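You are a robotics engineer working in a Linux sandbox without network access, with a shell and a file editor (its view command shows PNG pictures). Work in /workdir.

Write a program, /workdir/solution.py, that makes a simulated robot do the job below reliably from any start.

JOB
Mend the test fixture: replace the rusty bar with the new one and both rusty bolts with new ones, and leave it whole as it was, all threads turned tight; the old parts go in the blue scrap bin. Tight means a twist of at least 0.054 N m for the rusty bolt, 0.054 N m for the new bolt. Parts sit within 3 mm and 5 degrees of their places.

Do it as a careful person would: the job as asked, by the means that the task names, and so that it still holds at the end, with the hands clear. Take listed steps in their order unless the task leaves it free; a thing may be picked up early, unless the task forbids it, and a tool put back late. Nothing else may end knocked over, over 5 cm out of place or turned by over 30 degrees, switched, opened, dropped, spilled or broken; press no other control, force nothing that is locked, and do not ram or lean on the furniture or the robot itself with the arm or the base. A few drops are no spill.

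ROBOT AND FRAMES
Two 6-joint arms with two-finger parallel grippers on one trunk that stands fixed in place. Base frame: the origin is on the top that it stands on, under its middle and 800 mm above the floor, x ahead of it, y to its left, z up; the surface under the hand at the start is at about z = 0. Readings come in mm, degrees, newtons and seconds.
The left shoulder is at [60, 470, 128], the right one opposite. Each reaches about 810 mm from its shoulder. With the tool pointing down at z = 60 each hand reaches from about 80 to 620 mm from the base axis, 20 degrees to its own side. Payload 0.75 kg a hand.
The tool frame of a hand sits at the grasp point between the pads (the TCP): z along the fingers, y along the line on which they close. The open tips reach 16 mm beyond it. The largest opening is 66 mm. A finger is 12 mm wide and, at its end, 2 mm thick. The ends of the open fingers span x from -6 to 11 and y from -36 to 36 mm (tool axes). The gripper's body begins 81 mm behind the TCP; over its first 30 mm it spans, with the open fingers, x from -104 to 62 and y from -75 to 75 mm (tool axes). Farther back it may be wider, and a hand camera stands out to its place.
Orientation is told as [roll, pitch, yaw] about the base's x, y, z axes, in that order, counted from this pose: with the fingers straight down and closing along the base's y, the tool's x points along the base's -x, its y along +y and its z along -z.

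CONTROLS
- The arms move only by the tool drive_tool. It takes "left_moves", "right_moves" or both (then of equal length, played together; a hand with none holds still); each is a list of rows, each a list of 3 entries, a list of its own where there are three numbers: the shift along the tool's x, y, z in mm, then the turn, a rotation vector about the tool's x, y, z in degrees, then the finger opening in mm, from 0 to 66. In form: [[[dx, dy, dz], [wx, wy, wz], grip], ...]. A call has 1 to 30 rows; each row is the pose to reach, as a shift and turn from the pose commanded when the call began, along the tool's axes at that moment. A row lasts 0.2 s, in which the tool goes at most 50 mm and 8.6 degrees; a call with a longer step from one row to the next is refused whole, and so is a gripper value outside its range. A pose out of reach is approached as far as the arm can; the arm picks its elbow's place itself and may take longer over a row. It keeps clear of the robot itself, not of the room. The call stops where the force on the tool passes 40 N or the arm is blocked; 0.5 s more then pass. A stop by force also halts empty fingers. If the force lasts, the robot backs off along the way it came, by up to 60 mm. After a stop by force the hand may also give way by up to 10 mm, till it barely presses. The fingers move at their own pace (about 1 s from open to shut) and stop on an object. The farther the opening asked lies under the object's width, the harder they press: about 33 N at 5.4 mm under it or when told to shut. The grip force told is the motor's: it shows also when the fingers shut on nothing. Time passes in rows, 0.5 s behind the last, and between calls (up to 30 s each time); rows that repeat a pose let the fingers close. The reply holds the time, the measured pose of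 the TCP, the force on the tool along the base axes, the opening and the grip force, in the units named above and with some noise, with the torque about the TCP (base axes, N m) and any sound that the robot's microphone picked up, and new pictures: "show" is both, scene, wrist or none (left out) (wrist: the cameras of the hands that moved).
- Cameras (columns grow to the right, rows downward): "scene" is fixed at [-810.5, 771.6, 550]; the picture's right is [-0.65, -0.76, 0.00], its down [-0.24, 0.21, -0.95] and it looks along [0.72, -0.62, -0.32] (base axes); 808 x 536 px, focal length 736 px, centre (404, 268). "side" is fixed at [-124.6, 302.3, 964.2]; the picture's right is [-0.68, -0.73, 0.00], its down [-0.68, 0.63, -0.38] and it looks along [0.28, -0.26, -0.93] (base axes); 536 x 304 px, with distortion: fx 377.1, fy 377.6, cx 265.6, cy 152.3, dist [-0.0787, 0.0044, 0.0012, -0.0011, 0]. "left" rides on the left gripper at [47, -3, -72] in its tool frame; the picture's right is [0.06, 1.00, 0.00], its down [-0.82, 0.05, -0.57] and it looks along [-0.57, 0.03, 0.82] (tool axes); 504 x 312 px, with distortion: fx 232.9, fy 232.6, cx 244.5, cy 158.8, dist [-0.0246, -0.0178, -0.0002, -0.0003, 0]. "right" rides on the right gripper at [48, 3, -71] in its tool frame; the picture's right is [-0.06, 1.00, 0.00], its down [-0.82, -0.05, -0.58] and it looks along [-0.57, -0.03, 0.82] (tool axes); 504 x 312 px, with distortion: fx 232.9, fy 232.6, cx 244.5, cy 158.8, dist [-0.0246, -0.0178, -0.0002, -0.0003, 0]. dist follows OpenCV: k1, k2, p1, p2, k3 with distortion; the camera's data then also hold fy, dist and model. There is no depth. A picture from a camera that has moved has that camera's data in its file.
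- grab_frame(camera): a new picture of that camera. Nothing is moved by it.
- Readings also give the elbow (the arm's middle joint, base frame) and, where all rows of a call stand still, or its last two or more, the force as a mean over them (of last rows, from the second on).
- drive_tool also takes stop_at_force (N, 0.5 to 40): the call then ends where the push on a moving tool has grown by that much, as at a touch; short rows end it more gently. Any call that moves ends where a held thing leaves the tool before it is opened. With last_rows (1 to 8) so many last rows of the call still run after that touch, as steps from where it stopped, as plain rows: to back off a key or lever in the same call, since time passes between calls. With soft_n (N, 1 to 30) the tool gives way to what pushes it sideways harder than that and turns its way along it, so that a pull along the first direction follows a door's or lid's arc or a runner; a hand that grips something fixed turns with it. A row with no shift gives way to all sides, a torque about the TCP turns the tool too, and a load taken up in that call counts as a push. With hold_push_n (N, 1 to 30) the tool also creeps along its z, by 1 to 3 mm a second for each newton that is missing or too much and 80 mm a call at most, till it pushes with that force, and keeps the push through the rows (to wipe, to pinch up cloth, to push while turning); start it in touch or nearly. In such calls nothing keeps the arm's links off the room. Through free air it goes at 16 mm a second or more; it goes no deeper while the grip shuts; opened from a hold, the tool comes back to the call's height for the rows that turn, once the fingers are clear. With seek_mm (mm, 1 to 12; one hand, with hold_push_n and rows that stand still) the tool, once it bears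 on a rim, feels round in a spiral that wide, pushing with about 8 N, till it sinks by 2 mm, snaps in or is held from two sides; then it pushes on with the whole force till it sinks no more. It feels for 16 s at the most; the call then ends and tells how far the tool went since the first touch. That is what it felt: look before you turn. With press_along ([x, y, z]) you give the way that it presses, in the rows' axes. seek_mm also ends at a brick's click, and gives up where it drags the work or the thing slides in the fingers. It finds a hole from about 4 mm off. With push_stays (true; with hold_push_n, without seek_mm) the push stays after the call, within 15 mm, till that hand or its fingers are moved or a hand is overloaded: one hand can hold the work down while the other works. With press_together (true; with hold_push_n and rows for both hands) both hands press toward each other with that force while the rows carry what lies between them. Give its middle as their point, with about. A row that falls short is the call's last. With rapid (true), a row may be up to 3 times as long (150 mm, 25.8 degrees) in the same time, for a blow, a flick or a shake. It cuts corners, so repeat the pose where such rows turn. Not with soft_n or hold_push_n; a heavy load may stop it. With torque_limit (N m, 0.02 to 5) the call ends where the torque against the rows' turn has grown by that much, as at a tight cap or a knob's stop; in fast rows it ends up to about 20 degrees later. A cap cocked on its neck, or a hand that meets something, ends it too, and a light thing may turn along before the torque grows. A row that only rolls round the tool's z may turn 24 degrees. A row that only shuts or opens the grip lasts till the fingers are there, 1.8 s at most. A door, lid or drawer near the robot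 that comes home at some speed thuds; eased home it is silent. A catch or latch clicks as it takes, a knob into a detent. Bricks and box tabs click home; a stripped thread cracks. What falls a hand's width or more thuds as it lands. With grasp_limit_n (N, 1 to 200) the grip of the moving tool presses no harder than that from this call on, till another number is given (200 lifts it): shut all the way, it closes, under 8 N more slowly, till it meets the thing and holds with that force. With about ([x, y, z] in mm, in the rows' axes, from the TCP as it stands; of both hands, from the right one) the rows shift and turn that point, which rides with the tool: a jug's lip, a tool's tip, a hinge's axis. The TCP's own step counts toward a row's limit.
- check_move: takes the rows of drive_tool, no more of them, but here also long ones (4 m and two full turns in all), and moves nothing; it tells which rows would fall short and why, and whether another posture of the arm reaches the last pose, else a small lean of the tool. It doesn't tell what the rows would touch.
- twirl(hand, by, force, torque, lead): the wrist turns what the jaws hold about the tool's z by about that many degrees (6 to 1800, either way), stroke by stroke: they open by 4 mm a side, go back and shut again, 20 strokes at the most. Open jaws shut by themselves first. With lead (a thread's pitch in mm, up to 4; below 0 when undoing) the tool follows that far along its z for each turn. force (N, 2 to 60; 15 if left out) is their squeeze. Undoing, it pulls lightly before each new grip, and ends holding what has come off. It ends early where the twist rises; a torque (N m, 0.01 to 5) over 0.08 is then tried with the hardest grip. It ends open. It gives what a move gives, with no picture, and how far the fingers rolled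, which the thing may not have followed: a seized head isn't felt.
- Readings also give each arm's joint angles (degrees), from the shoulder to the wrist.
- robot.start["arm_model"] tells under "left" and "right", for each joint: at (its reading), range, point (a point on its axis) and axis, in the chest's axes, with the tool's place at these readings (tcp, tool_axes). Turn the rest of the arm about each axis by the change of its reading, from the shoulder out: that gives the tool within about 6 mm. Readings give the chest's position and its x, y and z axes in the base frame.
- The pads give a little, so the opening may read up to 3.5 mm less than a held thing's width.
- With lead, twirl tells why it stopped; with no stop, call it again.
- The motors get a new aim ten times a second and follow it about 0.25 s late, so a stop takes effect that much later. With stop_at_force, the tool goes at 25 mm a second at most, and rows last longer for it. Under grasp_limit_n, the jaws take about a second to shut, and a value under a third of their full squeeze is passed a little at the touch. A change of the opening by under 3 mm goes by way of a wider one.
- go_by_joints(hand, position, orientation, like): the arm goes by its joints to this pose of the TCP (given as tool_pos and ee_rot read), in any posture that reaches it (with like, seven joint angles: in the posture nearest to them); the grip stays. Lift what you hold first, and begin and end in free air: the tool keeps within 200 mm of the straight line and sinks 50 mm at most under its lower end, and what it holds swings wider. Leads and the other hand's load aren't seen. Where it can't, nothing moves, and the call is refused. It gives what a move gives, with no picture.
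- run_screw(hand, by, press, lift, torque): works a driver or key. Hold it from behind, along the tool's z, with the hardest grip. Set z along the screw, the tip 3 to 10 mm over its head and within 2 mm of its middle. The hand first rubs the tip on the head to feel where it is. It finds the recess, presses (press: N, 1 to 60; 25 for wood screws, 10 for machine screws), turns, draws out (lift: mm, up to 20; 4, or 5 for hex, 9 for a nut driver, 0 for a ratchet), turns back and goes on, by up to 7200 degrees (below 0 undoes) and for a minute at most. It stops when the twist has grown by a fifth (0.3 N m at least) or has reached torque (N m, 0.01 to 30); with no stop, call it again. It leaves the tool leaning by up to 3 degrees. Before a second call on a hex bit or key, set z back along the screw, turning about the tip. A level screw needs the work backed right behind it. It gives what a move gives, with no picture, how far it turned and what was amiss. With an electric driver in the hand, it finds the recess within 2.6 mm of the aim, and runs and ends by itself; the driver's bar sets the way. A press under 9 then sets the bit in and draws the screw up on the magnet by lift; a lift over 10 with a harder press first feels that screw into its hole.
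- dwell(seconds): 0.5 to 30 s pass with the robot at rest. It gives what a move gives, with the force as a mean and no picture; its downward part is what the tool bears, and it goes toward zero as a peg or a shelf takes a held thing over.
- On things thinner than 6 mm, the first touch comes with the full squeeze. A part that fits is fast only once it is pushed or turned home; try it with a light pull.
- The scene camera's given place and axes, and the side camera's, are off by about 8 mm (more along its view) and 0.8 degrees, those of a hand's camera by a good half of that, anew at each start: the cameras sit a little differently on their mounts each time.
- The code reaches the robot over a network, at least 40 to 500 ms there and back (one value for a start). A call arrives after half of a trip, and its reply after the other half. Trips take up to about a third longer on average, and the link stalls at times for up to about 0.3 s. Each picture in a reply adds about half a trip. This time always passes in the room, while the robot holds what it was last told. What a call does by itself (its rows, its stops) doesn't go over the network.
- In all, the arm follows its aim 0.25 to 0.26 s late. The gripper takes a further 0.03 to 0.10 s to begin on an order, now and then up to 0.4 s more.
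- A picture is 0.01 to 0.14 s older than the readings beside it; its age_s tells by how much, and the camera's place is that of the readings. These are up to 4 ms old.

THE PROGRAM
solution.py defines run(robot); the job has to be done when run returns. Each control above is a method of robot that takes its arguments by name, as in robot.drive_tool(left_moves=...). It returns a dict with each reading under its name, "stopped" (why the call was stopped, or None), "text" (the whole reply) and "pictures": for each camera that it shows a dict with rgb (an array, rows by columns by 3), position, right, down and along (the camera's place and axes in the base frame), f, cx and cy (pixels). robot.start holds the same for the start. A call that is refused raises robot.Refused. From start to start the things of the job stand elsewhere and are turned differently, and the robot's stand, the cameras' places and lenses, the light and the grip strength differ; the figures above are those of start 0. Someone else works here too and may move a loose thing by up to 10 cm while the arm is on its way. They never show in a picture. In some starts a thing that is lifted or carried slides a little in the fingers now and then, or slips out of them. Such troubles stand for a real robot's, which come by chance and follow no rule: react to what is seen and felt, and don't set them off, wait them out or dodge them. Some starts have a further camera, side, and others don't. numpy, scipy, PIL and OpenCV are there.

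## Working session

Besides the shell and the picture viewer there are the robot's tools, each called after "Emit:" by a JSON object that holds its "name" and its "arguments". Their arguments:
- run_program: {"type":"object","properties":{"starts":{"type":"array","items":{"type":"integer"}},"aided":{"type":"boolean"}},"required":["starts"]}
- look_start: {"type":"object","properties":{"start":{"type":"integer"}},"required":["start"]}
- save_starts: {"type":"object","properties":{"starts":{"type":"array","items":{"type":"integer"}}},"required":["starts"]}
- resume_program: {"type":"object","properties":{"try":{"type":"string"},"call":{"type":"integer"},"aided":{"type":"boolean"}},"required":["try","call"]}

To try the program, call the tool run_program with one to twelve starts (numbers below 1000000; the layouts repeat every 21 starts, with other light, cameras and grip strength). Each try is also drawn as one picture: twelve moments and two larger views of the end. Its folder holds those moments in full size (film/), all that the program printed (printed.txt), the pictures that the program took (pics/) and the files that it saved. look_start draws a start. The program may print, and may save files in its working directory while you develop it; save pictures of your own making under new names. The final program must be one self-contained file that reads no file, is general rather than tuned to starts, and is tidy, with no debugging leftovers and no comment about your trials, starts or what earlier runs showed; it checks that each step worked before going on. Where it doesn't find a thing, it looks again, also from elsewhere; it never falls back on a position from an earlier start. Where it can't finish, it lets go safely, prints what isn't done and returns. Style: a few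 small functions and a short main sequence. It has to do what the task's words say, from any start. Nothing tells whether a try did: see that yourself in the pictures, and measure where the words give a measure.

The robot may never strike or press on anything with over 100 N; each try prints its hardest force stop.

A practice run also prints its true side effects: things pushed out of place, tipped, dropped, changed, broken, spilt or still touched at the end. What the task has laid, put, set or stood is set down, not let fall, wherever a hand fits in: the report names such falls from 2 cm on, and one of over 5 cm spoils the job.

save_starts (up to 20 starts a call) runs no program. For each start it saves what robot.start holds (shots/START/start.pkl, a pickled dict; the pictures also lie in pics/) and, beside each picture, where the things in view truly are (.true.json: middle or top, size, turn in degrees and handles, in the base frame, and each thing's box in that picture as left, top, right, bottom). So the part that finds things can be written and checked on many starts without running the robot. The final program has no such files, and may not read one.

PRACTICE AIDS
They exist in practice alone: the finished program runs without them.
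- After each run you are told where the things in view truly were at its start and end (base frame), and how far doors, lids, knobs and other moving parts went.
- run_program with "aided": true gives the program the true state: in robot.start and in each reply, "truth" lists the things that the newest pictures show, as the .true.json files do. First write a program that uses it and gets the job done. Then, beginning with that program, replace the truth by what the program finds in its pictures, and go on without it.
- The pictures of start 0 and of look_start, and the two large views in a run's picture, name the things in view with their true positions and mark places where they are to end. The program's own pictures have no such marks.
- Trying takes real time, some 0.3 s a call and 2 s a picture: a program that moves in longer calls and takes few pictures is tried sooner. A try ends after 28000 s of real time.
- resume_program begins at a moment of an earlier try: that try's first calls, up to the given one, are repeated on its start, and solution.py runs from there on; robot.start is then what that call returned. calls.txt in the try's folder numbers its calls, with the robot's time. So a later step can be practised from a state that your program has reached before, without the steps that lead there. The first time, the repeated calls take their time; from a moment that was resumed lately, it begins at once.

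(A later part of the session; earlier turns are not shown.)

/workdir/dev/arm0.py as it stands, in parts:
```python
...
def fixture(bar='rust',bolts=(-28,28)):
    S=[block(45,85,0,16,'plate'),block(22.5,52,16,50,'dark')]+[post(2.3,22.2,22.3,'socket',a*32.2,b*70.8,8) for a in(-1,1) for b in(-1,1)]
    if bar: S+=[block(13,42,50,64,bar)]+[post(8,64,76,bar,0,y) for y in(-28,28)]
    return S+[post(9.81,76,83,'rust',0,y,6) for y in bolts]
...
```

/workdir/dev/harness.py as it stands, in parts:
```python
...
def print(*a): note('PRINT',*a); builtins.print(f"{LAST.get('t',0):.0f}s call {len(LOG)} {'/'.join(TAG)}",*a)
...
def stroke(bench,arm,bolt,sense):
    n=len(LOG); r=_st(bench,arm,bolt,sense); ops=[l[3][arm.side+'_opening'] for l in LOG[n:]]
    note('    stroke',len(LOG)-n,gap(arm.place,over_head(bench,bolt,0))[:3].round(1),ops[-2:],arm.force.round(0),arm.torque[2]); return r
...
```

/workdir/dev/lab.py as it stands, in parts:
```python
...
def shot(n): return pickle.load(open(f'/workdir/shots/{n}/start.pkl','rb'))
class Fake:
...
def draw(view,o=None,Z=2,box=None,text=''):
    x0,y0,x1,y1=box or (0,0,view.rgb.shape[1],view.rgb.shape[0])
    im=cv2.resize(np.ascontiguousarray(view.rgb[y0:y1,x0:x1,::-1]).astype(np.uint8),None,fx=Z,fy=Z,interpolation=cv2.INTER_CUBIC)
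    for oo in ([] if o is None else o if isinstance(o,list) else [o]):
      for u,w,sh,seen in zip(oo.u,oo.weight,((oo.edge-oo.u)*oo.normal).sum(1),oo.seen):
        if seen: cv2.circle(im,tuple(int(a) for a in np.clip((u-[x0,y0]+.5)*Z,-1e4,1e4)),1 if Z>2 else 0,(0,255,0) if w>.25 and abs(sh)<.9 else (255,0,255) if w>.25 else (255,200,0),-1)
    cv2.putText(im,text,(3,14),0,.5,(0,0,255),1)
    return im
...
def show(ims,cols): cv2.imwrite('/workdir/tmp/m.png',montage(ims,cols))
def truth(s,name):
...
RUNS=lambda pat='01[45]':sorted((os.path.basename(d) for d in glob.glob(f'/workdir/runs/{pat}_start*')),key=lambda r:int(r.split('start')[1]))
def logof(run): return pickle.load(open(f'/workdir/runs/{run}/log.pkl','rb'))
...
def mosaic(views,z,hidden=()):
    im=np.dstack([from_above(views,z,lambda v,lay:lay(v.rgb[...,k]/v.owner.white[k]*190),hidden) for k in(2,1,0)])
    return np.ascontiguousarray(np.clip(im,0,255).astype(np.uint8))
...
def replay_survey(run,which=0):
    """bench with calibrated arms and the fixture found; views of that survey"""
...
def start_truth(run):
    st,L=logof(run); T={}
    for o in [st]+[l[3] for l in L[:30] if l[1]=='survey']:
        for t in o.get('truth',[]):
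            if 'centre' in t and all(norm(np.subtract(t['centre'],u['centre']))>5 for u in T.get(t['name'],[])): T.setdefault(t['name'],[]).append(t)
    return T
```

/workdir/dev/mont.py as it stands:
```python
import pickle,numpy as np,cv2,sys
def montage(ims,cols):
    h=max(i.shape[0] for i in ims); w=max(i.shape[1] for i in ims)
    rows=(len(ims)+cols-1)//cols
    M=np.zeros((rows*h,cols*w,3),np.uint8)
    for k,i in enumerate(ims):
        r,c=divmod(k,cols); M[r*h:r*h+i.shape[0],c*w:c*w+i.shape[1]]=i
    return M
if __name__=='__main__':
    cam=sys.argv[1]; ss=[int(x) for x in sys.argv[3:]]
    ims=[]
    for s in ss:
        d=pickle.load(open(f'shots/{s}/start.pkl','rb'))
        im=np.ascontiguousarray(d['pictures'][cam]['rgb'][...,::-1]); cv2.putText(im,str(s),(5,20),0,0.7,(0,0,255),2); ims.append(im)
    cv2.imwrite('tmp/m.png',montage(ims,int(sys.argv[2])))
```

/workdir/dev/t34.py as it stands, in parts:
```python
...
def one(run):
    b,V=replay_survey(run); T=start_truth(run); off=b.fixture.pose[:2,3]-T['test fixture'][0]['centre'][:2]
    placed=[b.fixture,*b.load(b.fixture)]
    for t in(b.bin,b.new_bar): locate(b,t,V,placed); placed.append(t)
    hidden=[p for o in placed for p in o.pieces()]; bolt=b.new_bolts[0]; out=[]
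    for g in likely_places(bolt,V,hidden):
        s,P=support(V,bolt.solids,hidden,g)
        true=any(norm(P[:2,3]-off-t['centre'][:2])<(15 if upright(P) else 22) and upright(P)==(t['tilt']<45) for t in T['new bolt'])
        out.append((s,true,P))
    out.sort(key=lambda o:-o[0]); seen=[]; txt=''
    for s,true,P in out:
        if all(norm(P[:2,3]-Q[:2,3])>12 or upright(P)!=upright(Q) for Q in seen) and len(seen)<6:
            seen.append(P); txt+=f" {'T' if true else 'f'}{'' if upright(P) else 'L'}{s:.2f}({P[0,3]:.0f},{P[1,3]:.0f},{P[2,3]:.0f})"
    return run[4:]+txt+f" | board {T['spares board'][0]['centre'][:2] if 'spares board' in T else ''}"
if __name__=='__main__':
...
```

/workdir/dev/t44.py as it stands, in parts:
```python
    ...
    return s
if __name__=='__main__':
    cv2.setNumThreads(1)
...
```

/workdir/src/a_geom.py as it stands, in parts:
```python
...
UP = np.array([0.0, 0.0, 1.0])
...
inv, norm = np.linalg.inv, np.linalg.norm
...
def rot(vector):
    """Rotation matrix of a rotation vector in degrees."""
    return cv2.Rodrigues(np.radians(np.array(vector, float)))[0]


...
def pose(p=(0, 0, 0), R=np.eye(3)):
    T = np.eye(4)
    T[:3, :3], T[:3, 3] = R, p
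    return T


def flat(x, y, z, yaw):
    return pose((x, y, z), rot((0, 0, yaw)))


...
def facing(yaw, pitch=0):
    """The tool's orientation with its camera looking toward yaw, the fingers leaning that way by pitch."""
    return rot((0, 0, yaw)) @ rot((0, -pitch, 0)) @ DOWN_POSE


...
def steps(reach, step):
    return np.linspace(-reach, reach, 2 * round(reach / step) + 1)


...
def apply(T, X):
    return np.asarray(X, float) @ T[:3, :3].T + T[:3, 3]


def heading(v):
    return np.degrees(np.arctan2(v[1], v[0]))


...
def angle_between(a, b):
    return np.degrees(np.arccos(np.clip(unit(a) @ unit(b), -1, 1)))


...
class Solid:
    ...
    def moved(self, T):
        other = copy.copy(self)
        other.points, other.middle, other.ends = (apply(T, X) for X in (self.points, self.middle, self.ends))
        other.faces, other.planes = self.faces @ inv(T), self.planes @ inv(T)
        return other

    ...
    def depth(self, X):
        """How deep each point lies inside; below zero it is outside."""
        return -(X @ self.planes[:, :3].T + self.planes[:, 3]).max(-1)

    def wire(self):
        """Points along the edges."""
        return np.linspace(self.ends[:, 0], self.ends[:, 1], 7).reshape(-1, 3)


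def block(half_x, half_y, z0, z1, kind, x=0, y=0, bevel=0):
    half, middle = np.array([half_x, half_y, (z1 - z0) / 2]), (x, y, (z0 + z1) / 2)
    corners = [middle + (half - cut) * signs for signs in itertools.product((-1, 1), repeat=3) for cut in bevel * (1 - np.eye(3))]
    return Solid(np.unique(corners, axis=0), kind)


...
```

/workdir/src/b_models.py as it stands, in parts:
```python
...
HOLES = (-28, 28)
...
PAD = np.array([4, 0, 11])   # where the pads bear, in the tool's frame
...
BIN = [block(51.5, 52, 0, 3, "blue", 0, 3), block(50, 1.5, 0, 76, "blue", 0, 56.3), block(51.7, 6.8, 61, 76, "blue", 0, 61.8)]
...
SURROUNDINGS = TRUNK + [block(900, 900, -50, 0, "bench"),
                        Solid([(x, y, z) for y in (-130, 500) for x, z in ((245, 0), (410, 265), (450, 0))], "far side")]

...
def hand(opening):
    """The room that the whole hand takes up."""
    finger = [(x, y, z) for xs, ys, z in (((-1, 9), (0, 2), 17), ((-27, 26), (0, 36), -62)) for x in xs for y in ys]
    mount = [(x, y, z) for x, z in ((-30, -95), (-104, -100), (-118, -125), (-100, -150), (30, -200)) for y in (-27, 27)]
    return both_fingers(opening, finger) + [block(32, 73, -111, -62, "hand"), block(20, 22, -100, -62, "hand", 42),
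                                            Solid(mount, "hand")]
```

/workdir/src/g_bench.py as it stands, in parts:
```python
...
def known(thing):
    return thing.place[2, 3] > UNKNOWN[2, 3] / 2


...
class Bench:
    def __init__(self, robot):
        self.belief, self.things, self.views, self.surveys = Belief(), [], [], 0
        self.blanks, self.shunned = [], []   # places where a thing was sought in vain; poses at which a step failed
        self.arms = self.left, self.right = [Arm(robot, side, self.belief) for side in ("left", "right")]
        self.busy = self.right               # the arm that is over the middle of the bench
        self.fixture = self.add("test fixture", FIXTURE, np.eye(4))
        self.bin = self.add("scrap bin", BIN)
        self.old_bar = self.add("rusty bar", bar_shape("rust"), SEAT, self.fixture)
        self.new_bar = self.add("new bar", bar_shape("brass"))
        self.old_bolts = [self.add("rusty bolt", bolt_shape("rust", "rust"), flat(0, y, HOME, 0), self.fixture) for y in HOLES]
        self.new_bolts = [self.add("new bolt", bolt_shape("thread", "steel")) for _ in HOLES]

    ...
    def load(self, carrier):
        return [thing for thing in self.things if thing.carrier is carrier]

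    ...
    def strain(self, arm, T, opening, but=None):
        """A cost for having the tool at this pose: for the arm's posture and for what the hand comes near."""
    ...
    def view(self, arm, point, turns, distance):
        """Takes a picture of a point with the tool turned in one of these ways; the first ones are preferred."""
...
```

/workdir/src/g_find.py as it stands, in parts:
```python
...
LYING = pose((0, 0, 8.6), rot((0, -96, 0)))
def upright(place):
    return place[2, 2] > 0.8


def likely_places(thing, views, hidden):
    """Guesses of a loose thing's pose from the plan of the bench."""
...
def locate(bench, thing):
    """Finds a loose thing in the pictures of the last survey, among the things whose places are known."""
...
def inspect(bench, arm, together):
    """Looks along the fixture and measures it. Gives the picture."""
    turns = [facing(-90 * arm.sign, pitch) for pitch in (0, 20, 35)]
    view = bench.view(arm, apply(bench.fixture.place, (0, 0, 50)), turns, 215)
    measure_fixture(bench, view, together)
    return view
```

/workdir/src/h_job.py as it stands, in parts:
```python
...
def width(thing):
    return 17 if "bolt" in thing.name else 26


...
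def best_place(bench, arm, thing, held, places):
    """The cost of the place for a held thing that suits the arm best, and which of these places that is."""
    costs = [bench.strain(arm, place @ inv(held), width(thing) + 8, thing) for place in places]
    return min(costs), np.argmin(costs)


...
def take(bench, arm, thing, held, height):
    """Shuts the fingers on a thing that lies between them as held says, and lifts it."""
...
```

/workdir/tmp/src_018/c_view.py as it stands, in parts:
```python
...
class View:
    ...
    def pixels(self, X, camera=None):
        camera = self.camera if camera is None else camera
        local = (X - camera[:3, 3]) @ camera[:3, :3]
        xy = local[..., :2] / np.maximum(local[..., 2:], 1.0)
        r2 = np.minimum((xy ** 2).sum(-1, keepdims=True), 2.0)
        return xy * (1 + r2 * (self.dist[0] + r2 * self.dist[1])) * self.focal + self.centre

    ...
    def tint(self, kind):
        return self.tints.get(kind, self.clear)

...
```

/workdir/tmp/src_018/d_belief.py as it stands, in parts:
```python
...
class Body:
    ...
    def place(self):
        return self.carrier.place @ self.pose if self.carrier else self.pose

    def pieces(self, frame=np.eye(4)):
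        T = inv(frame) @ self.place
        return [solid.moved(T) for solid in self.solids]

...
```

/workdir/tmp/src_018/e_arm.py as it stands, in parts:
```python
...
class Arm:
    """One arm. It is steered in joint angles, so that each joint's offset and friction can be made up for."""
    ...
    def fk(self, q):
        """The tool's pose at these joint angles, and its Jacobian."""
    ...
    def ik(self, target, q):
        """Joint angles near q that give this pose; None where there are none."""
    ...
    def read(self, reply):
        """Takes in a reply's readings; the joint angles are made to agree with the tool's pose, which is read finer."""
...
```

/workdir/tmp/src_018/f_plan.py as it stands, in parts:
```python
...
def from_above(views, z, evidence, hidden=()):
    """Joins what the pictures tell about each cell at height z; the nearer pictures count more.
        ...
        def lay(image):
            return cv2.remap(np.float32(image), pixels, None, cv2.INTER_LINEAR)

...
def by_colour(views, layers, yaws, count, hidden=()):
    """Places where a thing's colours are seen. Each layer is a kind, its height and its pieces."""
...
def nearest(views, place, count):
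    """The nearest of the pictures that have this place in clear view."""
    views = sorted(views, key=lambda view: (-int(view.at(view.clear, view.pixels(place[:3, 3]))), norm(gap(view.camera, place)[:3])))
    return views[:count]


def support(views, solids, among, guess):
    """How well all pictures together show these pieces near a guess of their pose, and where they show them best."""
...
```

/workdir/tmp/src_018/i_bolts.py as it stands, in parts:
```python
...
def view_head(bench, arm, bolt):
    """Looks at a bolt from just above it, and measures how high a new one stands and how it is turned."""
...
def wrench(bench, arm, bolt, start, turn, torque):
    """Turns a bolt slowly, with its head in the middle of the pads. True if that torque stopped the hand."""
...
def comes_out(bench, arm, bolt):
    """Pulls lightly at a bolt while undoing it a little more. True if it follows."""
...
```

```bash
cd /workdir/dev && cat > t45.py <<'E'
from lab import *
for run in RUNS('01[4568]'):
    st,L=logof(run); seq=[]; 
    for i,(n,tag,k,o) in enumerate(L):
        for t in o.get('truth',[]) or []:
            if t['name']=='blue scrap bin' and 'centre' in t:
                v=(int(t['centre'][0]),int(t['centre'][1]),int(t['yaw']))
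                if not seq or seq[-1][1]!=v: seq.append((i,v))
    sd=[i for i,l in enumerate(L) if l[1].endswith('set_down') and not L[i-1][1].startswith(l[1])]
    print(run,seq,'set_down at',sd)
E
python t45.py; grep -A7 "set_down rusty bar" ../runs/018_start*/out.txt | cut -c9-170
```

```text
014_start1 [(0, (168, -165, -73))] set_down at []
014_start2 [(0, (57, -293, -104))] set_down at []
014_start3 [(0, (49, -290, -95))] set_down at []
014_start4 [(0, (138, -262, -114))] set_down at []
015_start5 [(0, (136, -220, -64))] set_down at []
015_start6 [(0, (145, -138, -100))] set_down at []
015_start7 [(0, (176, -176, -102))] set_down at []
015_start8 [(0, (141, -258, -106))] set_down at []
015_start9 [(0, (77, -203, -70))] set_down at []
015_start10 [(0, (180, -286, -66))] set_down at []
015_start11 [(0, (65, -257, -81))] set_down at []
015_start12 [(0, (171, -307, -97))] set_down at []
015_start13 [(0, (121, -134, -96))] set_down at []
016_start14 [(0, (104, -259, -82))] set_down at [118, 184, 203, 281]
016_start15 [(0, (125, -296, -119))] set_down at [86, 154, 173, 250]
016_start16 [(0, (93, -278, -117))] set_down at [86, 151, 171, 248]
016_start17 [(0, (98, -241, -103))] set_down at [85, 154, 173]
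018_start24 [(0, (49, -290, -95))] set_down at [82, 149, 168]
018_start34 [(0, (121, -134, -96))] set_down at [82, 156, 178]
018_start35 [(0, (104, -259, -82)), (82, (103, -256, -82)), (83, (101, -252, -84))] set_down at [81, 150, 169]
018_start37 [(0, (93, -278, -117))] set_down at [78, 146, 165]
018_start24/out.txt: 374.4  168 > set_down rusty bar scrap bin
018_start24/out.txt- 383.9  171     go [ 1.8  1.3  0.8 -0.1  0.1 -0.6] F [-0.1  1.3 -2.5] Tz 0.06 op 25.5
018_start24/out.txt- 385.8  172     go [ 0.2  0.5  0.9 -0.1  0.  -0.2] F [1.  0.5 5.6] Tz 0.01 op 25.5
018_start24/out.txt- 389.5  174     go [-1.5  0.1  0.4  0.2  0.1  0.4] F [ 0.4 -3.8 -1.9] Tz 0.03 op 32.4
018_start24/out.txt- 391.4  176 > fit_bar new bar
018_start24/out.txt- 391.4  176 > pick new bar
018_start24/out.txt- 391.4  176     plan left -57 8
018_start24/out.txt- 406.5  182     fit32 new bar 0.75/138/1.4 d [ 0.  -0.7  3.2] at [ 23.5 158.2  15.6] 33 10.6 T([23.0, 158.0, 18.0], 123.0, 8)

018_start34/out.txt: 413.9  178 > set_down rusty bar scrap bin
018_start34/out.txt- 424.2  181     go [ 0.2 -1.   0.  -0.2 -0.1 -0.2] F [ 0.2 -2.4 -3.8] Tz 0.05 op 25.8
018_start34/out.txt- 426.3  182     go [ 1.   0.5  1.7  0.1  0.1 -0.2] F [-0.6 -3.1  1.2] Tz 0.06 op 25.8
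018_start34/out.txt- 429.6  184     go [-0.   3.2 -0.1  0.3  0.   0.1] F [ 1.   6.8 -0.4] Tz -0.03 op 31.4
018_start34/out.txt- 431.7  186 > fit_bar new bar
018_start34/out.txt- 431.7  186 > pick new bar
018_start34/out.txt- 431.7  186     plan left -108 0
018_start34/out.txt- 444.1  191     fit32 new bar 0.77/137/1.6 d [-0.9 -0.5  3.9] at [ 64.1 231.3  18.8] 163 2.3 T([65.0, 230.0, 21.0], -107.0, 0)

018_start35/out.txt: 350.8  169 > set_down rusty bar scrap bin
018_start35/out.txt- 359.6  172     go [ 0.1 -2.5  0.6 -0.2 -0.  -0. ] F [-1.3 -4.4 -3.9] Tz 0.01 op 25.7
018_start35/out.txt- 361.4  173     go [ 0.2 -0.6  2.8  0.2 -0.1  0.1] F [-1.1 -4.  10.4] Tz 0.05 op 25.7
018_start35/out.txt- 364.0  175     go [-0.1 -0.5  1.   0.3 -0.1 -0.1] F [-0.7 -1.9 -1.2] Tz -0.01 op 32.7
018_start35/out.txt- 365.9  177 > fit_bar new bar
018_start35/out.txt- 365.9  177 > pick new bar
018_start35/out.txt- 365.9  177     plan left -113 0
018_start35/out.txt- 376.1  182     fit32 new bar 0.87/138/1.2 d [-1.9 -1.   2.6] at [197.5 215.7  11.7] 158 2.4 T([199.0, 214.0, 13.0], -111.0, 0)

018_start37/out.txt: 347.3  165 > set_down rusty bar scrap bin
018_start37/out.txt- 355.7  168     go [-0.   0.5 -1.1 -0.4  0.  -0.2] F [ 0.8  4.1 -5.3] Tz 0.0 op 25.8
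018_start37/out.txt- 357.3  169     go [-0.6 -1.5 -0.2  0.   0.2 -0. ] F [-0.7 -3.6 -2.3] Tz 0.02 op 25.8
018_start37/out.txt- 360.0  171     go [ 0.2 -0.2 -0.4  0.2  0.3  0. ] F [0.3 3.3 0.4] Tz 0.0 op 31.8
018_start37/out.txt- 361.8  173 > fit_bar new bar
018_start37/out.txt- 361.8  173 > pick new bar
018_start37/out.txt- 361.8  173     plan left -118 0
018_start37/out.txt- 376.6  178     fit32 new bar 0.76/138/2.3 d [-2.3  0.   5.5] at [100.3 281.4  10.2] 152 3.4 T([100.0, 283.0, 13.0], -118.0, 0)
```

```bash
cd /workdir/dev && cat > t46.py <<'E'
from lab import *
ims=[]
for run in ('014_start1','015_start5','015_start10'):
    b,V=replay_survey(run); T=start_truth(run)
    im=mosaic(V,60); pl=from_above(V,60,lambda view,lay:2*lay(view.tint('blue'))-1)
    im2=cv2.cvtColor(np.uint8(np.clip(pl*127+128,0,255)),cv2.COLOR_GRAY2BGR)
    for m in (im,im2): ims.append(cv2.resize(m[:330],None,fx=1.5,fy=1.5))
    hidden=[p for o in [b.fixture,*b.load(b.fixture)] for p in o.pieces()]
    for ys in (np.arange(0,180,10),np.arange(45,135,10),np.arange(-45,45,10)):
        P=by_colour(V,[('blue',60,BIN)],ys,1)[0]
        print(run,P[:2,3],round(heading(P[:3,0])),[round(support(V,BIN,hidden,P@flat(0,0,0,y))[0],2) for y in (0,180)],T['blue scrap bin'][0]['centre'],T['blue scrap bin'][0]['yaw'])
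show(ims,3)
E
python t46.py
```

```text
014_start1 [ 150.5 -176.5] 10 [np.float64(0.18), np.float64(0.16)] [168.0, -165.0, 38.0] -73.0
014_start1 [ 170.  -161.5] 105 [np.float64(0.37), np.float64(0.69)] [168.0, -165.0, 38.0] -73.0
014_start1 [ 152.  -179.5] 15 [np.float64(0.25), np.float64(0.19)] [168.0, -165.0, 38.0] -73.0
015_start5 [ 122.  -233.5] 20 [np.float64(0.18), np.float64(0.19)] [136.0, -220.0, 38.0] -64.0
015_start5 [ 137.  -218.5] 115 [np.float64(0.41), np.float64(0.72)] [136.0, -220.0, 38.0] -64.0
015_start5 [ 122.  -233.5] 25 [np.float64(0.17), np.float64(0.2)] [136.0, -220.0, 38.0] -64.0
015_start10 [ 180.5 -286. ] 120 [np.float64(0.28), np.float64(0.38)] [180.0, -286.0, 38.0] -66.0
015_start10 [ 176. -286.] 115 [np.float64(0.4), np.float64(0.61)] [180.0, -286.0, 38.0] -66.0
015_start10 [ 155. -289.] 15 [np.float64(0.11), np.float64(0.2)] [180.0, -286.0, 38.0] -66.0
```

View /workdir/tmp/m.png

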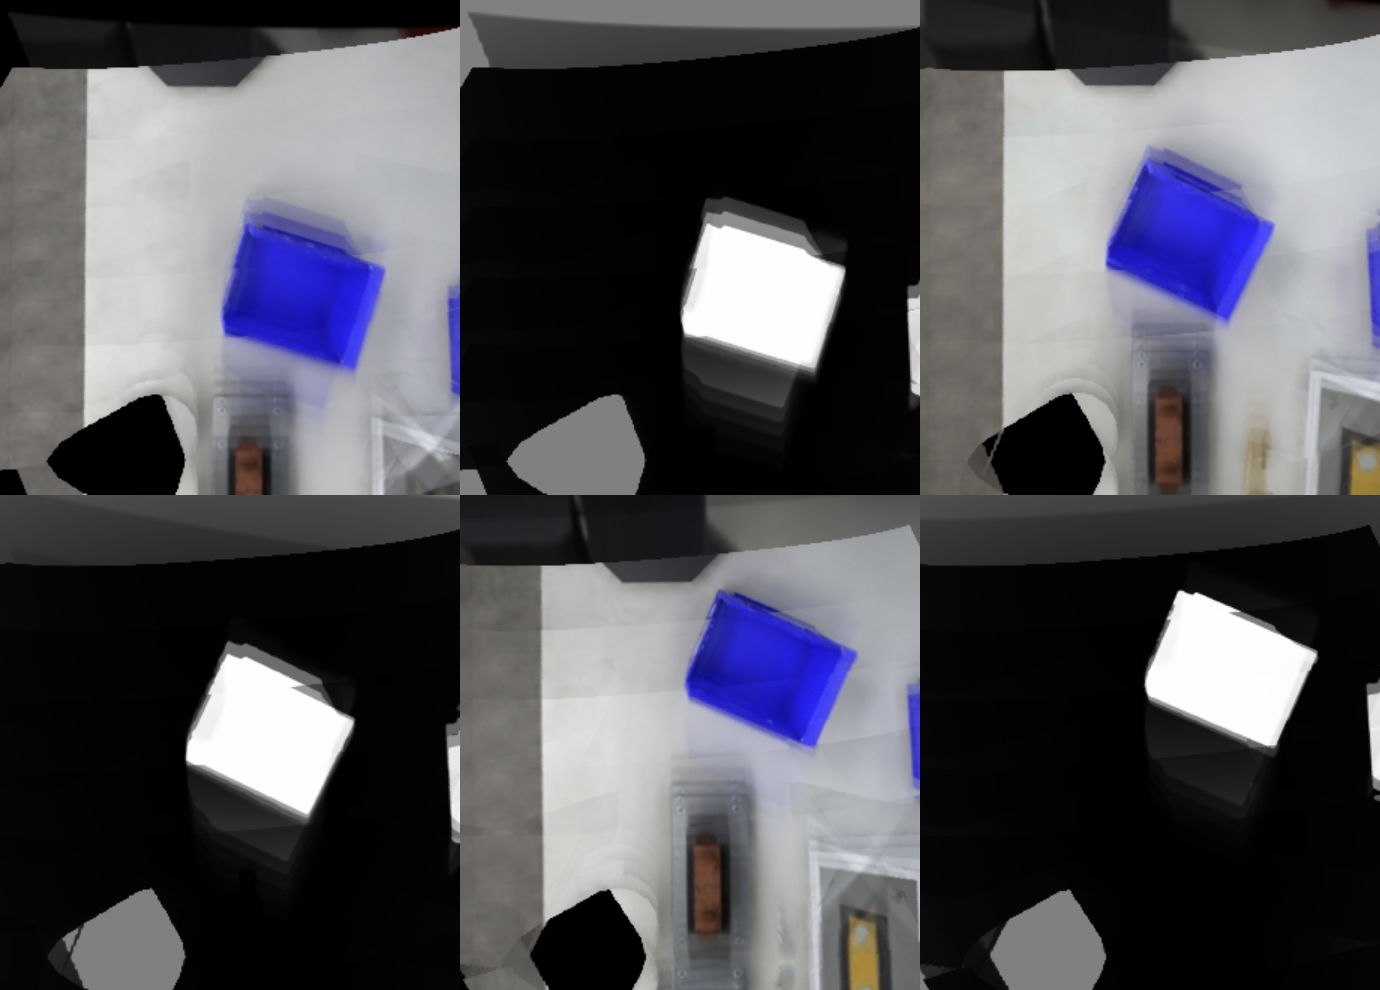

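```bash
cd /workdir && cat > dev/ed.py <<'E'
def sub(f,a,b):
    f='/workdir/src/'+[n for n in __import__('os').listdir('/workdir/src') if n.startswith(f)][0]
    s=open(f).read(); assert s.count(a)==1,(f,a,s.count(a)); open(f,'w').write(s.replace(a,b))
E
cd dev && python - <<'E'
from ed import sub
sub('g_find','''    kind, half_turn = thing.solids[0].kind, np.arange(0, 180, 10)
    if "bin" in thing.name:
        return [T @ flat(0, 0, 0, yaw) for T in by_colour(views, [(kind, 60, BIN)], half_turn, 1) for yaw in (0, 180)]
''','''    kind = thing.solids[0].kind
    if "bin" in thing.name:
        return [T @ flat(0, 0, 0, yaw) for middle in (0, 90)
                for T in by_colour(views, [(kind, 60, BIN)], middle + steps(45, 5), 1) for yaw in (0, 180)]
''')
sub('g_find','thing.solids[:1])], half_turn, 2, hidden)','thing.solids[:1])], steps(90, 10), 2, hidden)')
E
python t44.py | cut -c1-50 | tr '\n' ';'; echo; grep -n "located\|Trouble\|> survey\|new bolt" ../runs/018_start34/out.txt | cut -c1-170 | sed -n 1,50p
```

```text
014_start1 bin err [ 0.7 -2.1] 1 | 40 yaw -72 | 16;014_start2 bin err [ 1.4 -2.4] -1 | 41 yaw -105 | ;014_start3 bin err [-0.7 -1.1] -2 | 41 yaw -97 | 1;014_start4 bin err [ 1.  -0.8] -1 | 43 yaw -115 | ;015_start5 bin err [-1.8 -1.3] -1 | 39 yaw -65 | 1;015_start6 bin err [-1.  -2.6] 0 | 61 yaw 80 | 10 ;015_start7 bin err [-2.3 -2.8] 0 | 61 yaw 78 | 10 ;015_start8 bin err [ 1.  -0.1] 1 | 61 yaw 75 | 10 ;015_start9 bin err [-1.5  0.4] 0 | 43 yaw -70 | 13;015_start10 bin err [-4.1 -2.1] -2 | 37 yaw -68 | ;015_start11 bin err [ 1.9 -1.4] 1 | 61 yaw 100 | 1;015_start12 bin err [ 1.1 -0.2] 2 | 42 yaw -95 | 1;015_start13 bin err [-0.4 -1.5] 1 | 61 yaw 85 | 10;016_start14 bin err [0.4 0. ] -1 | 62 yaw 97 | 12 ;016_start15 bin err [ 2.4 -1.3] 1 | 42 yaw -118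 | ;016_start16 bin err [ 0.3 -1.2] -0 | 41 yaw -117 |;016_start17 bin err [-1.1 -1. ] 1 | 62 yaw 78 | 12;018_start24 bin err [-1.3 -0.7] -2 0.84/99 0.82/94;018_start34 bin err [ 0.4 -1.5] 1 0.83/138 0.84/10;018_start35 bin err [-1.8  1.7] -1 0.83/93 0.84/98;018_start37 bin err [ 1.3 -0.2] -0 0.82/119 0.86/1;
1:   0.0    0 > survey
4:  45.1   22     located scrap bin at [ 120.5 -134.5    0. ] -97 0.0 T([121.0, -134.0, 38.0], -96.0, 0)
5:  45.1   22     located new bar at [ 65. 233.  21.] 162 0.0 T([65.0, 230.0, 21.0], -107.0, 0)
6:  45.1   22     located new bolt at [227.  105.5  37.5] 0 0.0 T([227.0, 104.0, 20.0], 27.0, 0)
7:  45.1   22     located new bolt at [132.5 330.5  45.5] 30 0.0 T([136.0, 310.0, 7.0], 34.0, 84)
130: 496.8  219 > insert new bolt -28
131: 496.8  219 > pick new bolt
133: 509.5  223     fit42 new bolt 0.83/47/1.3 d [-0.9 -1.8  2.3] at [227.3 103.6  37.1] -3 0.1 T([227.0, 104.0, 20.0], 27.0, 0)
135: 516.6  227     fit43 new bolt 0.88/45/1.7 d [-1.2  0.  -1.5] at [225.2 105.1  36.7] -2 0.2 T([227.0, 104.0, 20.0], 27.0, 0)
137: 525.8  232 > take left new bolt 35
139: 529.6  235     fit44 new bolt 0.73/36/0.7 d [-0.1  0.7 -0.6] at [224.5 105.3  72.8] -3 0.3 rel [ 3.8 -0.  10. ] 25.2 T([227.0, 104.0, 56.0], 27.0, 1)
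140: 536.7  239     fit45 new bolt 0.83/34/2.3 d [ 0.1 -0.1  0.3] at [118.    2.6 128.4] -30 0.4 rel [ 3.8  0.1 10.3] 25.7 T([120.0, 1.0, 111.0], 0.0, 0)
143: 536.7  239 > find_hole new bolt
144: 539.5  241     fit48 new bolt 0.82/34/1.0 d [ 0.1 -0.   0.1] at [121.5   4.  119.6] -30 0.0 rel [ 3.7  0.1 10.4] 25.8 T([123.0, 3.0, 103.0], 1.0, 1)
151: 551.6  247 > insert new bolt 28
152: 551.6  247 > pick new bolt
154: 559.7  251     poor51 new bolt 0.41/39/1.4
155: 559.7  251 PRINT Trouble: the new bolt is not where it was seen.
158: 564.4  254 > survey
161: 603.3  275     located new bolt at [167.  267.5   8.6] -23 96.0 T([136.0, 310.0, 7.0], 34.0, 84)
162: 603.3  275 > insert new bolt 28
163: 603.3  275 > pick new bolt
165: 630.8  279     poor70 new bolt 0.32/58/2.1
166: 630.8  279 PRINT Trouble: the new bolt is not where it was seen.
169: 635.9  282 > survey
172: 676.6  303     located new bolt at [147.5 303.5   8.6] -53 96.0 T([136.0, 310.0, 7.0], 34.0, 84)
173: 676.6  303 > insert new bolt 28
174: 676.6  303 > pick new bolt
176: 706.0  307     poor89 new bolt 0.42/53/2.1
177: 706.0  307 PRINT Trouble: the new bolt is not where it was seen.
180: 711.5  310 > survey
183: 751.2  331     located new bolt at [131.  278.    8.6] 165 96.0 T([136.0, 310.0, 7.0], 34.0, 84)
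184: 751.2  331 > insert new bolt 28
185: 751.2  331 > pick new bolt
187: 785.7  336     poor108 new bolt 0.25/52/2.2
188: 785.7  336 PRINT Trouble: the new bolt is not where it was seen.
191: 791.0  339 > survey
194: 832.9  360     located new bolt at [126.5 189.5  37.5] 37 0.0 T([136.0, 310.0, 7.0], 34.0, 84)
195: 832.9  360 > insert new bolt 28
196: 832.9  360 > pick new bolt
198: 864.5  364     poor127 new bolt 0.25/47/2.8
199: 864.5  364 PRINT Trouble: the new bolt is not where it was seen.
202: 869.6  367 > survey
205: 909.3  388     located new bolt at [135.5 239.   37.5] 22 0.0 T([136.0, 310.0, 7.0], 34.0, 84)
206: 909.3  388 > insert new bolt 28
207: 909.3  388 > pick new bolt
209: 940.3  392     poor146 new bolt 0.28/47/4.1
210: 940.3  392 PRINT Trouble: the new bolt is not where it was seen.
213: 945.5  395 > survey
216: 984.6  416     located new bolt at [126.5 327.5   8.6] 120 96.0 T([136.0, 310.0, 7.0], 34.0, 84)
```

```bash
cd /workdir/dev && cat > t47.py <<'E'
from lab import *
ims=[]
for run,w in (('018_start34',0),('015_start13',0)):
    b,V=replay_survey(run,w); T=start_truth(run); off=b.fixture.pose[:2,3]-T['test fixture'][0]['centre'][:2]
    print(T['new bolt'],off)
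    t=[t for t in T['new bolt'] if t['tilt']>45][0]; P=np.r_[np.array(t['centre'][:2])+off,8]
    for v in nearest(V,pose(P),4):
        c=v.pixels(P).round().astype(int); R=38; x0,y0=np.clip(c-R,0,(504-2*R,312-2*R))
        ims.append(draw(v,None,5,(x0,y0,x0+2*R,y0+2*R),f'{run} {v.index}'))
show(ims,4)
E
python t47.py
```

```text
[{'name': 'new bolt', 'centre': [227.0, 104.0, 20.0], 'size': [17.0, 20.0, 41.0], 'yaw': 27.0, 'tilt': 0, 'foot_top_z': [0.0, 41.0]}, {'name': 'new bolt', 'centre': [136.0, 310.0, 7.0], 'size': [17.0, 20.0, 41.0], 'yaw': 34.0, 'tilt': 84, 'foot_top_z': [-8.0, 22.0]}] [-0.94  0.99]
[{'name': 'new bolt', 'centre': [227.0, 104.0, 20.0], 'size': [17.0, 20.0, 41.0], 'yaw': 27.0, 'tilt': 0, 'foot_top_z': [0.0, 41.0]}, {'name': 'new bolt', 'centre': [136.0, 310.0, 7.0], 'size': [17.0, 20.0, 41.0], 'yaw': 34.0, 'tilt': 84, 'foot_top_z': [-8.0, 22.0]}] [-1.56  1.03]
```

View /workdir/tmp/m.png

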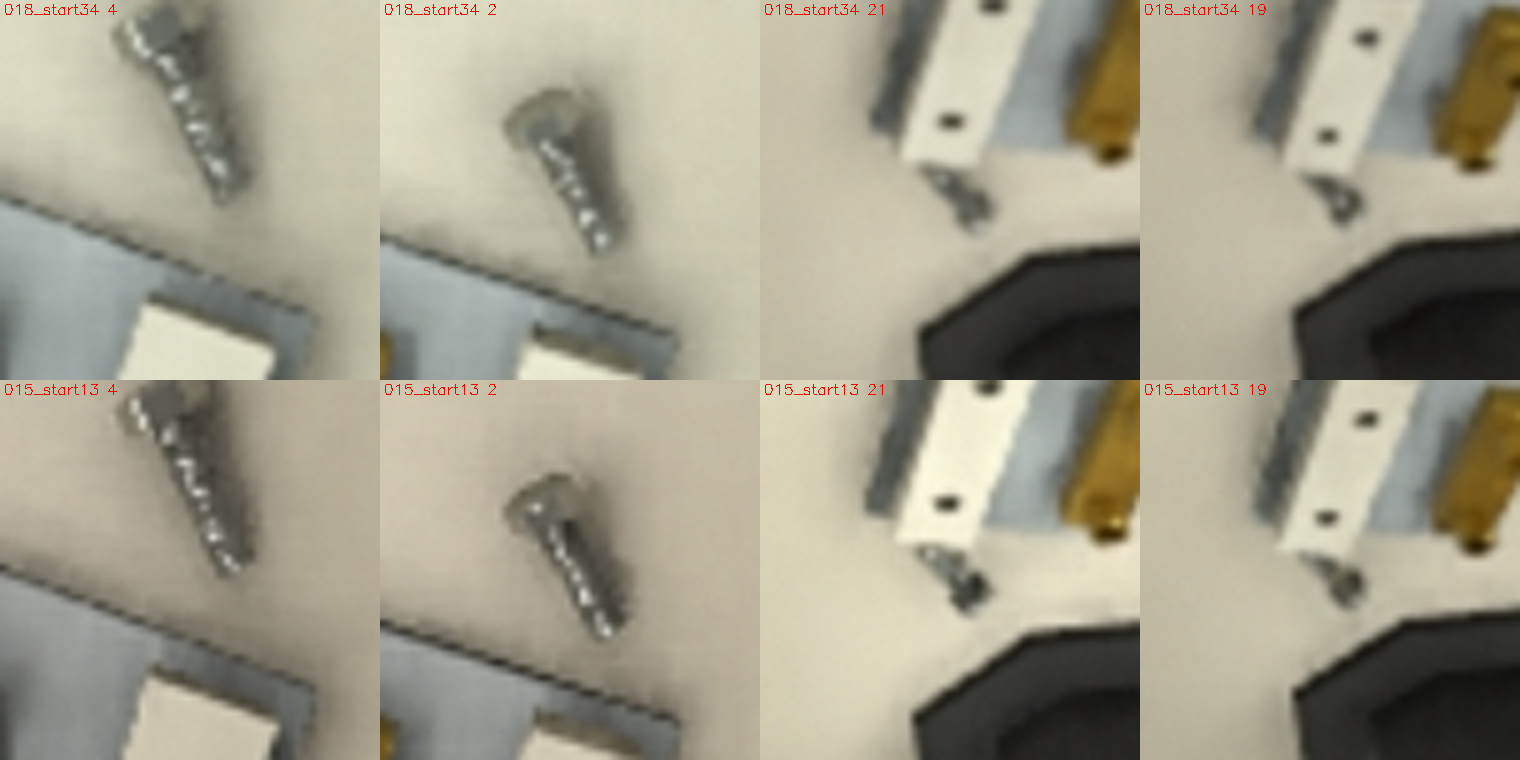

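```bash
cd /workdir/dev && python - <<'E'
from ed import sub
sub('g_find','LYING = pose((0, 0, 8.6), rot((0, -96, 0)))','LYING = pose((0, 0, 8.5), rot((0, -84, 0)) @ rot((0, 0, 30)))')
E
cat > t48.py <<'E'
from lab import *
from multiprocessing import Pool
def one(a):
    run,w=a
    b,V=replay_survey(run,w); T=start_truth(run); off=b.fixture.pose[:2,3]-T['test fixture'][0]['centre'][:2]; b.views=V
    for t in(b.bin,b.new_bar)[:1 if w else 2]: locate(b,t)
    hidden=[p for o in b.things if known(o) for p in o.pieces()]; bolt=b.new_bolts[0]; out=[]
    for g in likely_places(bolt,V,hidden):
        s,P=support(V,bolt.solids,hidden,g); c=apply(P,(0,0,-17))
        true=any(norm(c[:2]-off-t['centre'][:2])<8 and upright(P)==(t['tilt']<45) for t in T['new bolt'])
        out.append((s,true,P))
    out.sort(key=lambda o:-o[0]); seen=[]; txt=''
    for s,true,P in out:
        if all(norm(P[:2,3]-Q[:2,3])>12 or upright(P)!=upright(Q) for Q in seen) and (len(seen)<5 or true):
            seen.append(P); txt+=f" {'T' if true else 'f'}{'' if upright(P) else 'L'}{s:.2f}({P[0,3]:.0f},{P[1,3]:.0f},{P[2,3] if upright(P) else heading(P[:3,2]):.0f})"
    return run[4:]+txt
if __name__=='__main__':
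    cv2.setNumThreads(1)
    jobs=[('015_start13',0)]+[('018_start34',w) for w in range(4)]
    if sys.argv[1:]: jobs+=[(r,0) for r in RUNS('01[4568]')]
    with Pool(2) as p: print('\n'.join(p.map(one,jobs,1)))
E
time python t48.py
```

```text
start13 T0.57(227,106,38) TL0.45(126,328,120) f0.29(324,112,46) f0.29(323,172,46) fL0.29(130,274,165) TL0.25(144,290,-75)
start34 T0.54(227,106,38) TL0.40(126,328,120) fL0.33(330,186,90) f0.29(326,112,46) f0.29(132,330,46) TL0.23(144,292,-75)
start34 fL0.37(328,185,90) fL0.34(161,264,-15) TL0.32(134,332,105) f0.30(323,173,46) f0.30(137,328,38) TL0.27(143,299,-60)
start34 TL0.36(126,329,120) fL0.32(329,188,90) fL0.28(330,82,-90) f0.27(326,110,46) f0.27(324,172,46) TL0.25(143,299,-60)
start34 TL0.36(126,328,120) fL0.32(330,186,90) fL0.31(329,152,-90) f0.30(324,173,46) fL0.28(130,275,165) TL0.25(143,299,-60)
real	0m48.724s
user	1m21.604s
sys	0m1.941s
```

```bash
cd /workdir/dev && python - <<'E'
from ed import sub
sub('g_bench','self.blanks.append(thing.place[:2, 3])','self.blanks.append(thing.place)')
sub('g_find','''        blanks = sum(norm(place[:2, 3] - blank) < 20 for blank in bench.blanks)
''','''        blanks = sum(norm(place[:3, 3] - blank[:3, 3]) < 15 and place[:3, 2] @ blank[:3, 2] > 0.8 for blank in bench.blanks)
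''')
E
cat > dry.py <<'E'
"""kinematic dry run of the job on true layouts; dry.py [layouts] ; env JIG=seed moves loose things"""
from lab import *
from multiprocessing import Pool
import traceback
STATE={}
def follow(self,path,learn=True,**o):
    b=STATE['b']
    for q in path:
        self.q=np.array(q); T=self.place; qq=q+self.offsets
        STATE['elbow']=min(STATE.get('elbow',(999,)),(round(qq[2]),STATE['tag'],self.side[0]))
        lim=(np.ptp(self.limits,axis=1)/2-abs(qq-self.limits.mean(1))); STATE['lim']=min(STATE.get('lim',(999,)),(round(lim.min()),int(lim.argmin()),STATE['tag'],self.side[0]))
    for q in list(path[::2])+[path[-1]]:
        T=self.fk(q+self.offsets)[0]; parts=hand(self.opening if b.load(self) else self.grip); wire=apply(T,np.concatenate([p.wire() for p in parts]))
        obs=[(t.name,p) for t in b.things if t.carrier not in b.arms and t is not STATE.get('but') for p in t.pieces() if p.kind not in('socket','insert')]+[(p.kind,p) for p in SURROUNDINGS]+STATE['board']
        for n,p in obs:
            if norm(p.middle-T[:3,3])>330 and n not in('bench','far side'): continue
            d=max(p.depth(wire).max(),*(h.depth(apply(inv(T),p.points)).max() for h in parts))
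            if d>-3 and not (n.endswith('bolt') and STATE['tag'] in('unscrew','screw')): k=(STATE['tag'],n); STATE['hits'][k]=max(STATE['hits'].get(k,-9),round(d,1))
    return ''
Arm.follow=follow
def set_grip(self,o,f=200):
    self.grip=o; self.opening=o if o else width(STATE['but']); return self.opening
Arm.set_grip=set_grip
def roll(self,a,**o): self.q=self.ik(self.place@flat(0,0,0,a),self.q+self.offsets)-self.offsets; return ''
Arm.roll=roll
Arm.look=lambda self,*a:None
Bench.measure=lambda *a,**k:True
def measure_fixture(*a): pass
def measure_held(*a): pass
def rust_in_bin(*a): return True
def holds(*a): return True
import lab
for n in 'measure_fixture measure_held rust_in_bin holds'.split(): setattr(lab,n,globals()[n])
_pg=plan_grasp
def pg(bench,thing,places,arms):
    arm,g=_pg(bench,thing,places,arms); T=thing.place@g; c1=bench.strain(arm,T,width(thing)+16,thing); c2,k=best_place(bench,arm,thing,inv(g),places)
    STATE['plans'][id(thing)]=f"{arm.side[0]}{heading(-T[:3,0]):.0f}/{angle_between(-g[:3,2],UP):.0f}>{heading(-(places[k]@g)[:3,0]):.0f}:{c1:.0f}+{c2:.0f}"; return arm,g
lab.plan_grasp=pg
def layout(s):
    T={n:truth(s,n) for n in('test fixture','blue scrap bin','new bar','new bolt','spares board')}
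    for r in glob.glob('/workdir/runs/01[4568]_start*'):
        if int(r.split('start')[1])%21==s%21 and (len(T['new bolt'])<2 or not T['new bar']): T=start_truth(os.path.basename(r))
    return T
def one(s):
    LT=pickle.load(open('/workdir/tmp/layouts.pkl','rb'))[s%21]
    b=Bench(Fake(shot(s%21))); STATE.clear(); STATE.update(b=b,hits={},plans={},tag='')
    rng=np.random.default_rng(s); jig=lambda:(np.r_[rng.uniform(-60,60,2)] if s>20 else np.zeros(2))
    t=LT['test fixture'][0]; b.fixture.pose=flat(*t['centre'][:2],0,0)
    t=LT['blue scrap bin'][0]; b.bin.pose=flat(*t['centre'][:2],0,t['yaw'])
    t=LT['new bar'][0]; b.new_bar.pose=flat(*(t['centre'][:2]+jig()),t['centre'][2],t['yaw']+90)
    for bolt,t in zip(b.new_bolts,LT['new bolt']):
        c=np.array(t['centre'])+np.r_[jig(),0]; bolt.pose=flat(*c[:2],c[2]+17.5,t['yaw']+90) if t['tilt']<45 else flat(126,328,0,-60)@LYING
    STATE['board']=[('board',block(65,55,0,8,'').moved(flat(*t['centre'][:2],0,t['yaw']))) for t in LT.get('spares board',[])[:1]]
    for A in b.arms: A.opening=66
    txt=''
    job=[('scrap',scrap,x) for x in b.old_bolts+[b.old_bar]]+[('bar',fit_bar,b.new_bar)]+[('insert',insert,*p) for p in zip(b.new_bolts,HOLES)]+[('screw',lambda b,x:(inspect(b,b.right,[]),view_head(b,b.right,x),wrench(b,b.right,x,135,-80,1),wrench(b,b.right,x,75,-80,1)),x) for x in b.new_bolts]
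    lab.unscrew=lambda b,x:(STATE.update(tag='unscrew'),inspect(b,b.right,[]),view_head(b,b.right,x),wrench(b,b.right,x,30,90,1),stroke(b,b.right,x,-1),comes_out(b,b.right,x),take(b,b.right,x,pose(PAD,facing(0).T),50),STATE.update(tag='scrap'))
    for tag,f,*a in job:
        STATE.update(tag=tag,but=a[0])
        try: f(b,*a)
        except Miss as m: txt+=f' MISS {tag} {m} @{[x.name for x in traceback.extract_tb(m.__traceback__)][1:]}'; break
    return f"{s} y{b.fixture.pose[1,3]:.0f} {' '.join(STATE['plans'].values())} elbow{STATE['elbow']} lim{STATE['lim']} {' '.join(f'{k[0]}/{k[1]}:{v}' for k,v in STATE['hits'].items() if v>-1.5)}{txt}".replace("'","")
if __name__=='__main__':
    cv2.setNumThreads(1)
    if not os.path.exists('/workdir/tmp/layouts.pkl'):
        LS=[layout(s) for s in range(21)]; pickle.dump(LS,open('/workdir/tmp/layouts.pkl','wb'))
        for s,T in enumerate(LS): print(s,{k[-6:]:[tuple(int(x) for x in t['centre']) for t in v] for k,v in T.items() if k in('new bar','new bolt','spares board','test fixture')})
    with Pool(2) as p: print('\n'.join(p.map(one,eval(sys.argv[1]) if sys.argv[1:] else range(21),1)))
E
time python dry.py
```

```text
0 {'ixture': [(120, -20, 27)], 'ew bar': [(176, 276, 13)], 'w bolt': [(202, 59, 20), (45, 290, 20)], ' board': [(37, 173, 12)]}
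1 {'ixture': [(120, 30, 27)], 'ew bar': [(43, 230, 21)], 'w bolt': [(218, 219, 20), (197, 131, 20)], ' board': []}
2 {'ixture': [(120, -70, 27)], 'ew bar': [(84, 161, 21)], 'w bolt': [(214, 214, 20), (224, -138, 20)], ' board': [(130, 112, 12)]}
3 {'ixture': [(120, -70, 27)], 'ew bar': [(23, 158, 18)], 'w bolt': [(158, 40, 20), (96, 141, 28)], ' board': [(100, 130, 12)]}
4 {'ixture': [(120, -70, 27)], 'ew bar': [(152, 207, 18)], 'w bolt': [(58, 251, 20), (128, 55, 20)], ' board': [(100, 130, 12)]}
5 {'ixture': [(120, -20, 27)], 'ew bar': [(223, 52, 13)], 'w bolt': [(231, 140, 20), (219, 186, 20)], ' board': [(113, 229, 12)]}
6 {'ixture': [], 'ew bar': [(-6, 274, 18)], 'w bolt': [(180, 226, 20), (202, 326, 20)], ' board': []}
7 {'ixture': [(120, 30, 27)], 'ew bar': [(168, 305, 17)], 'w bolt': [(22, 237, 20), (32, 294, 20)], ' board': []}
8 {'ixture': [(120, -70, 27)], 'ew bar': [(26, 252, 13)], 'w bolt': [(25, 90, 20), (211, 24, 20)], ' board': [(110, 122, 12)]}
9 {'ixture': [(120, 30, 27)], 'ew bar': [(205, 29, 13)], 'w bolt': [(170, 147, 20), (215, 318, 20)], ' board': [(51, 221, 12)]}
10 {'ixture': [(120, -70, 27)], 'ew bar': [(77, 182, 21)], 'w bolt': [(124, 257, 20), (203, 5, 20)], ' board': [(116, 121, 12)]}
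11 {'ixture': [(120, -70, 27)], 'ew bar': [(81, 203, 21)], 'w bolt': [(203, -38, 20), (78, 51, 20)], ' board': [(131, 155, 12)]}
12 {'ixture': [], 'ew bar': [(-3, 170, 13)], 'w bolt': [(220, 64, 20), (210, -50, 20)], ' board': []}
13 {'ixture': [], 'ew bar': [(65, 230, 21)], 'w bolt': [(227, 104, 20), (136, 310, 7)], ' board': []}
14 {'ixture': [(120, -70, 27)], 'ew bar': [(199, 214, 13)], 'w bolt': [(52, 106, 28), (132, 233, 20)], ' board': [(26, 153, 12)]}
15 {'ixture': [(120, -70, 27)], 'ew bar': [(137, 258, 13)], 'w bolt': [(71, 132, 28), (218, 72, 20)], ' board': [(92, 140, 12)]}
16 {'ixture': [(120, -70, 27)], 'ew bar': [(100, 283, 13)], 'w bolt': [(225, 30, 20), (229, 155, 20)], ' board': [(105, 118, 12)]}
17 {'ixture': [(120, -70, 27)], 'ew bar': [(220, 142, 13)], 'w bolt': [(86, 234, 20), (148, 47, 20)], ' board': [(100, 130, 12)]}
18 {'ixture': [], 'ew bar': [(82, 197, 21)], 'w bolt': [(182, 177, 20), (89, 328, 20)], ' board': [(85, 217, 12)]}
19 {'ixture': [(120, -70, 27)], 'ew bar': [(130, 259, 13)], 'w bolt': [(105, 40, 20), (168, 66, 20)], ' board': [(100, 130, 12)]}
20 {'ixture': [], 'ew bar': [(28, 243, 19)], 'w bolt': [(205, 254, 20), (203, 170, 20)], ' board': []}multiprocessing.pool.RemoteTraceback: 
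"""
Traceback (most recent call last):
  File "/workdir/dev/dry.py", line 48, in one
    t=LT['test fixture'][0]; b.fixture.pose=flat(*t['centre'][:2],0,0)
      ~~~~~~~~~~~~~~~~~~^^^
IndexError: list index out of range
"""

The above exception was the direct cause of the following exception:

Traceback (most recent call last):
  File "/workdir/dev/dry.py", line 68, in <module>
    with Pool(2) as p: print('\n'.join(p.map(one,eval(sys.argv[1]) if sys.argv[1:] else range(21),1)))
                                       ~~~~~^^^^^^^^^^^^^^^^^^^^^^^^^^^^^^^^^^^^^^^^^^^^^^^^^^^^^^^^
IndexError: list index out of range

real	1m19.575s
user	2m34.870s
sys	0m0.399s
```

```bash
cd /workdir/dev && python - <<'E'
from lab import *
LS=pickle.load(open('/workdir/tmp/layouts.pkl','rb'))
for s in (1,6,7,12,13):
    T=start_truth(RUNS('01[45]')[s-1]); LS[s].update(T); print(s,T['test fixture'][0]['centre'],T.get('spares board',[{}])[0].get('centre'))
for s in (18,20):
    print(s,LS[s]['blue scrap bin'][0]['centre'],truth(s,'rusty bar'),truth(s,'rusty bolt'))
pickle.dump(LS,open('/workdir/tmp/layouts.pkl','wb'))
E
```

```text
1 [120.0, 30.0, 27.0] [73.0, 242.0, 12.0]
6 [120.0, 30.0, 27.0] [72.0, 233.0, 12.0]
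7 [120.0, 30.0, 27.0] [100.0, 230.0, 12.0]
12 [120.0, -120.0, 27.0] [130.0, 62.0, 12.0]
13 [120.0, 30.0, 27.0] [96.0, 221.0, 12.0]Traceback (most recent call last):
  File "<stdin>", line 6, in <module>
IndexError: list index out of range
```

Emit:
{"name": "look_start", "arguments": {"start": 18}}

```text
t: 0.0
left_tool_pos: [260.7, 370.6, 299.6]
left_ee_rot: [0.3, 0.6, 0.0]
left_contact_force: [-1.3, 0.5, 0.1]
left_torque: [0.02, 0.03, 0.03]
left_opening: 66.0
left_grasp_force: 0.0
left_joint angles: [26.4, -23.4, 0.0, 99.5, 0.0, 104.7, 26.3]
left_elbow: [0.9, 501.6, 425.7]
right_tool_pos: [395.5, -470.4, 203.5]
right_ee_rot: [-0.1, 0.8, 0.1]
right_contact_force: [-0.2, 0.3, -0.1]
right_torque: [-0.01, 0.01, 0.0]
right_opening: 65.8
right_grasp_force: 0.0
right_joint angles: [0.0, -3.8, 0.0, 99.2, -0.1, 85.4, -0.2]
right_elbow: [100.5, -469.2, 429.3]
chest position: [0.0, -0.0, 128.1]
chest axes: [[1.0, 0.0, 0.0], [0.0, 1.0, 0.0], [0.0, 0.0, 1.0]]
pictures: runs/022_start18/pics/000_scene.png, runs/022_start18/pics/000_right.png, runs/022_start18/pics/000_left.png, runs/022_start18/pics/000_side.png
```

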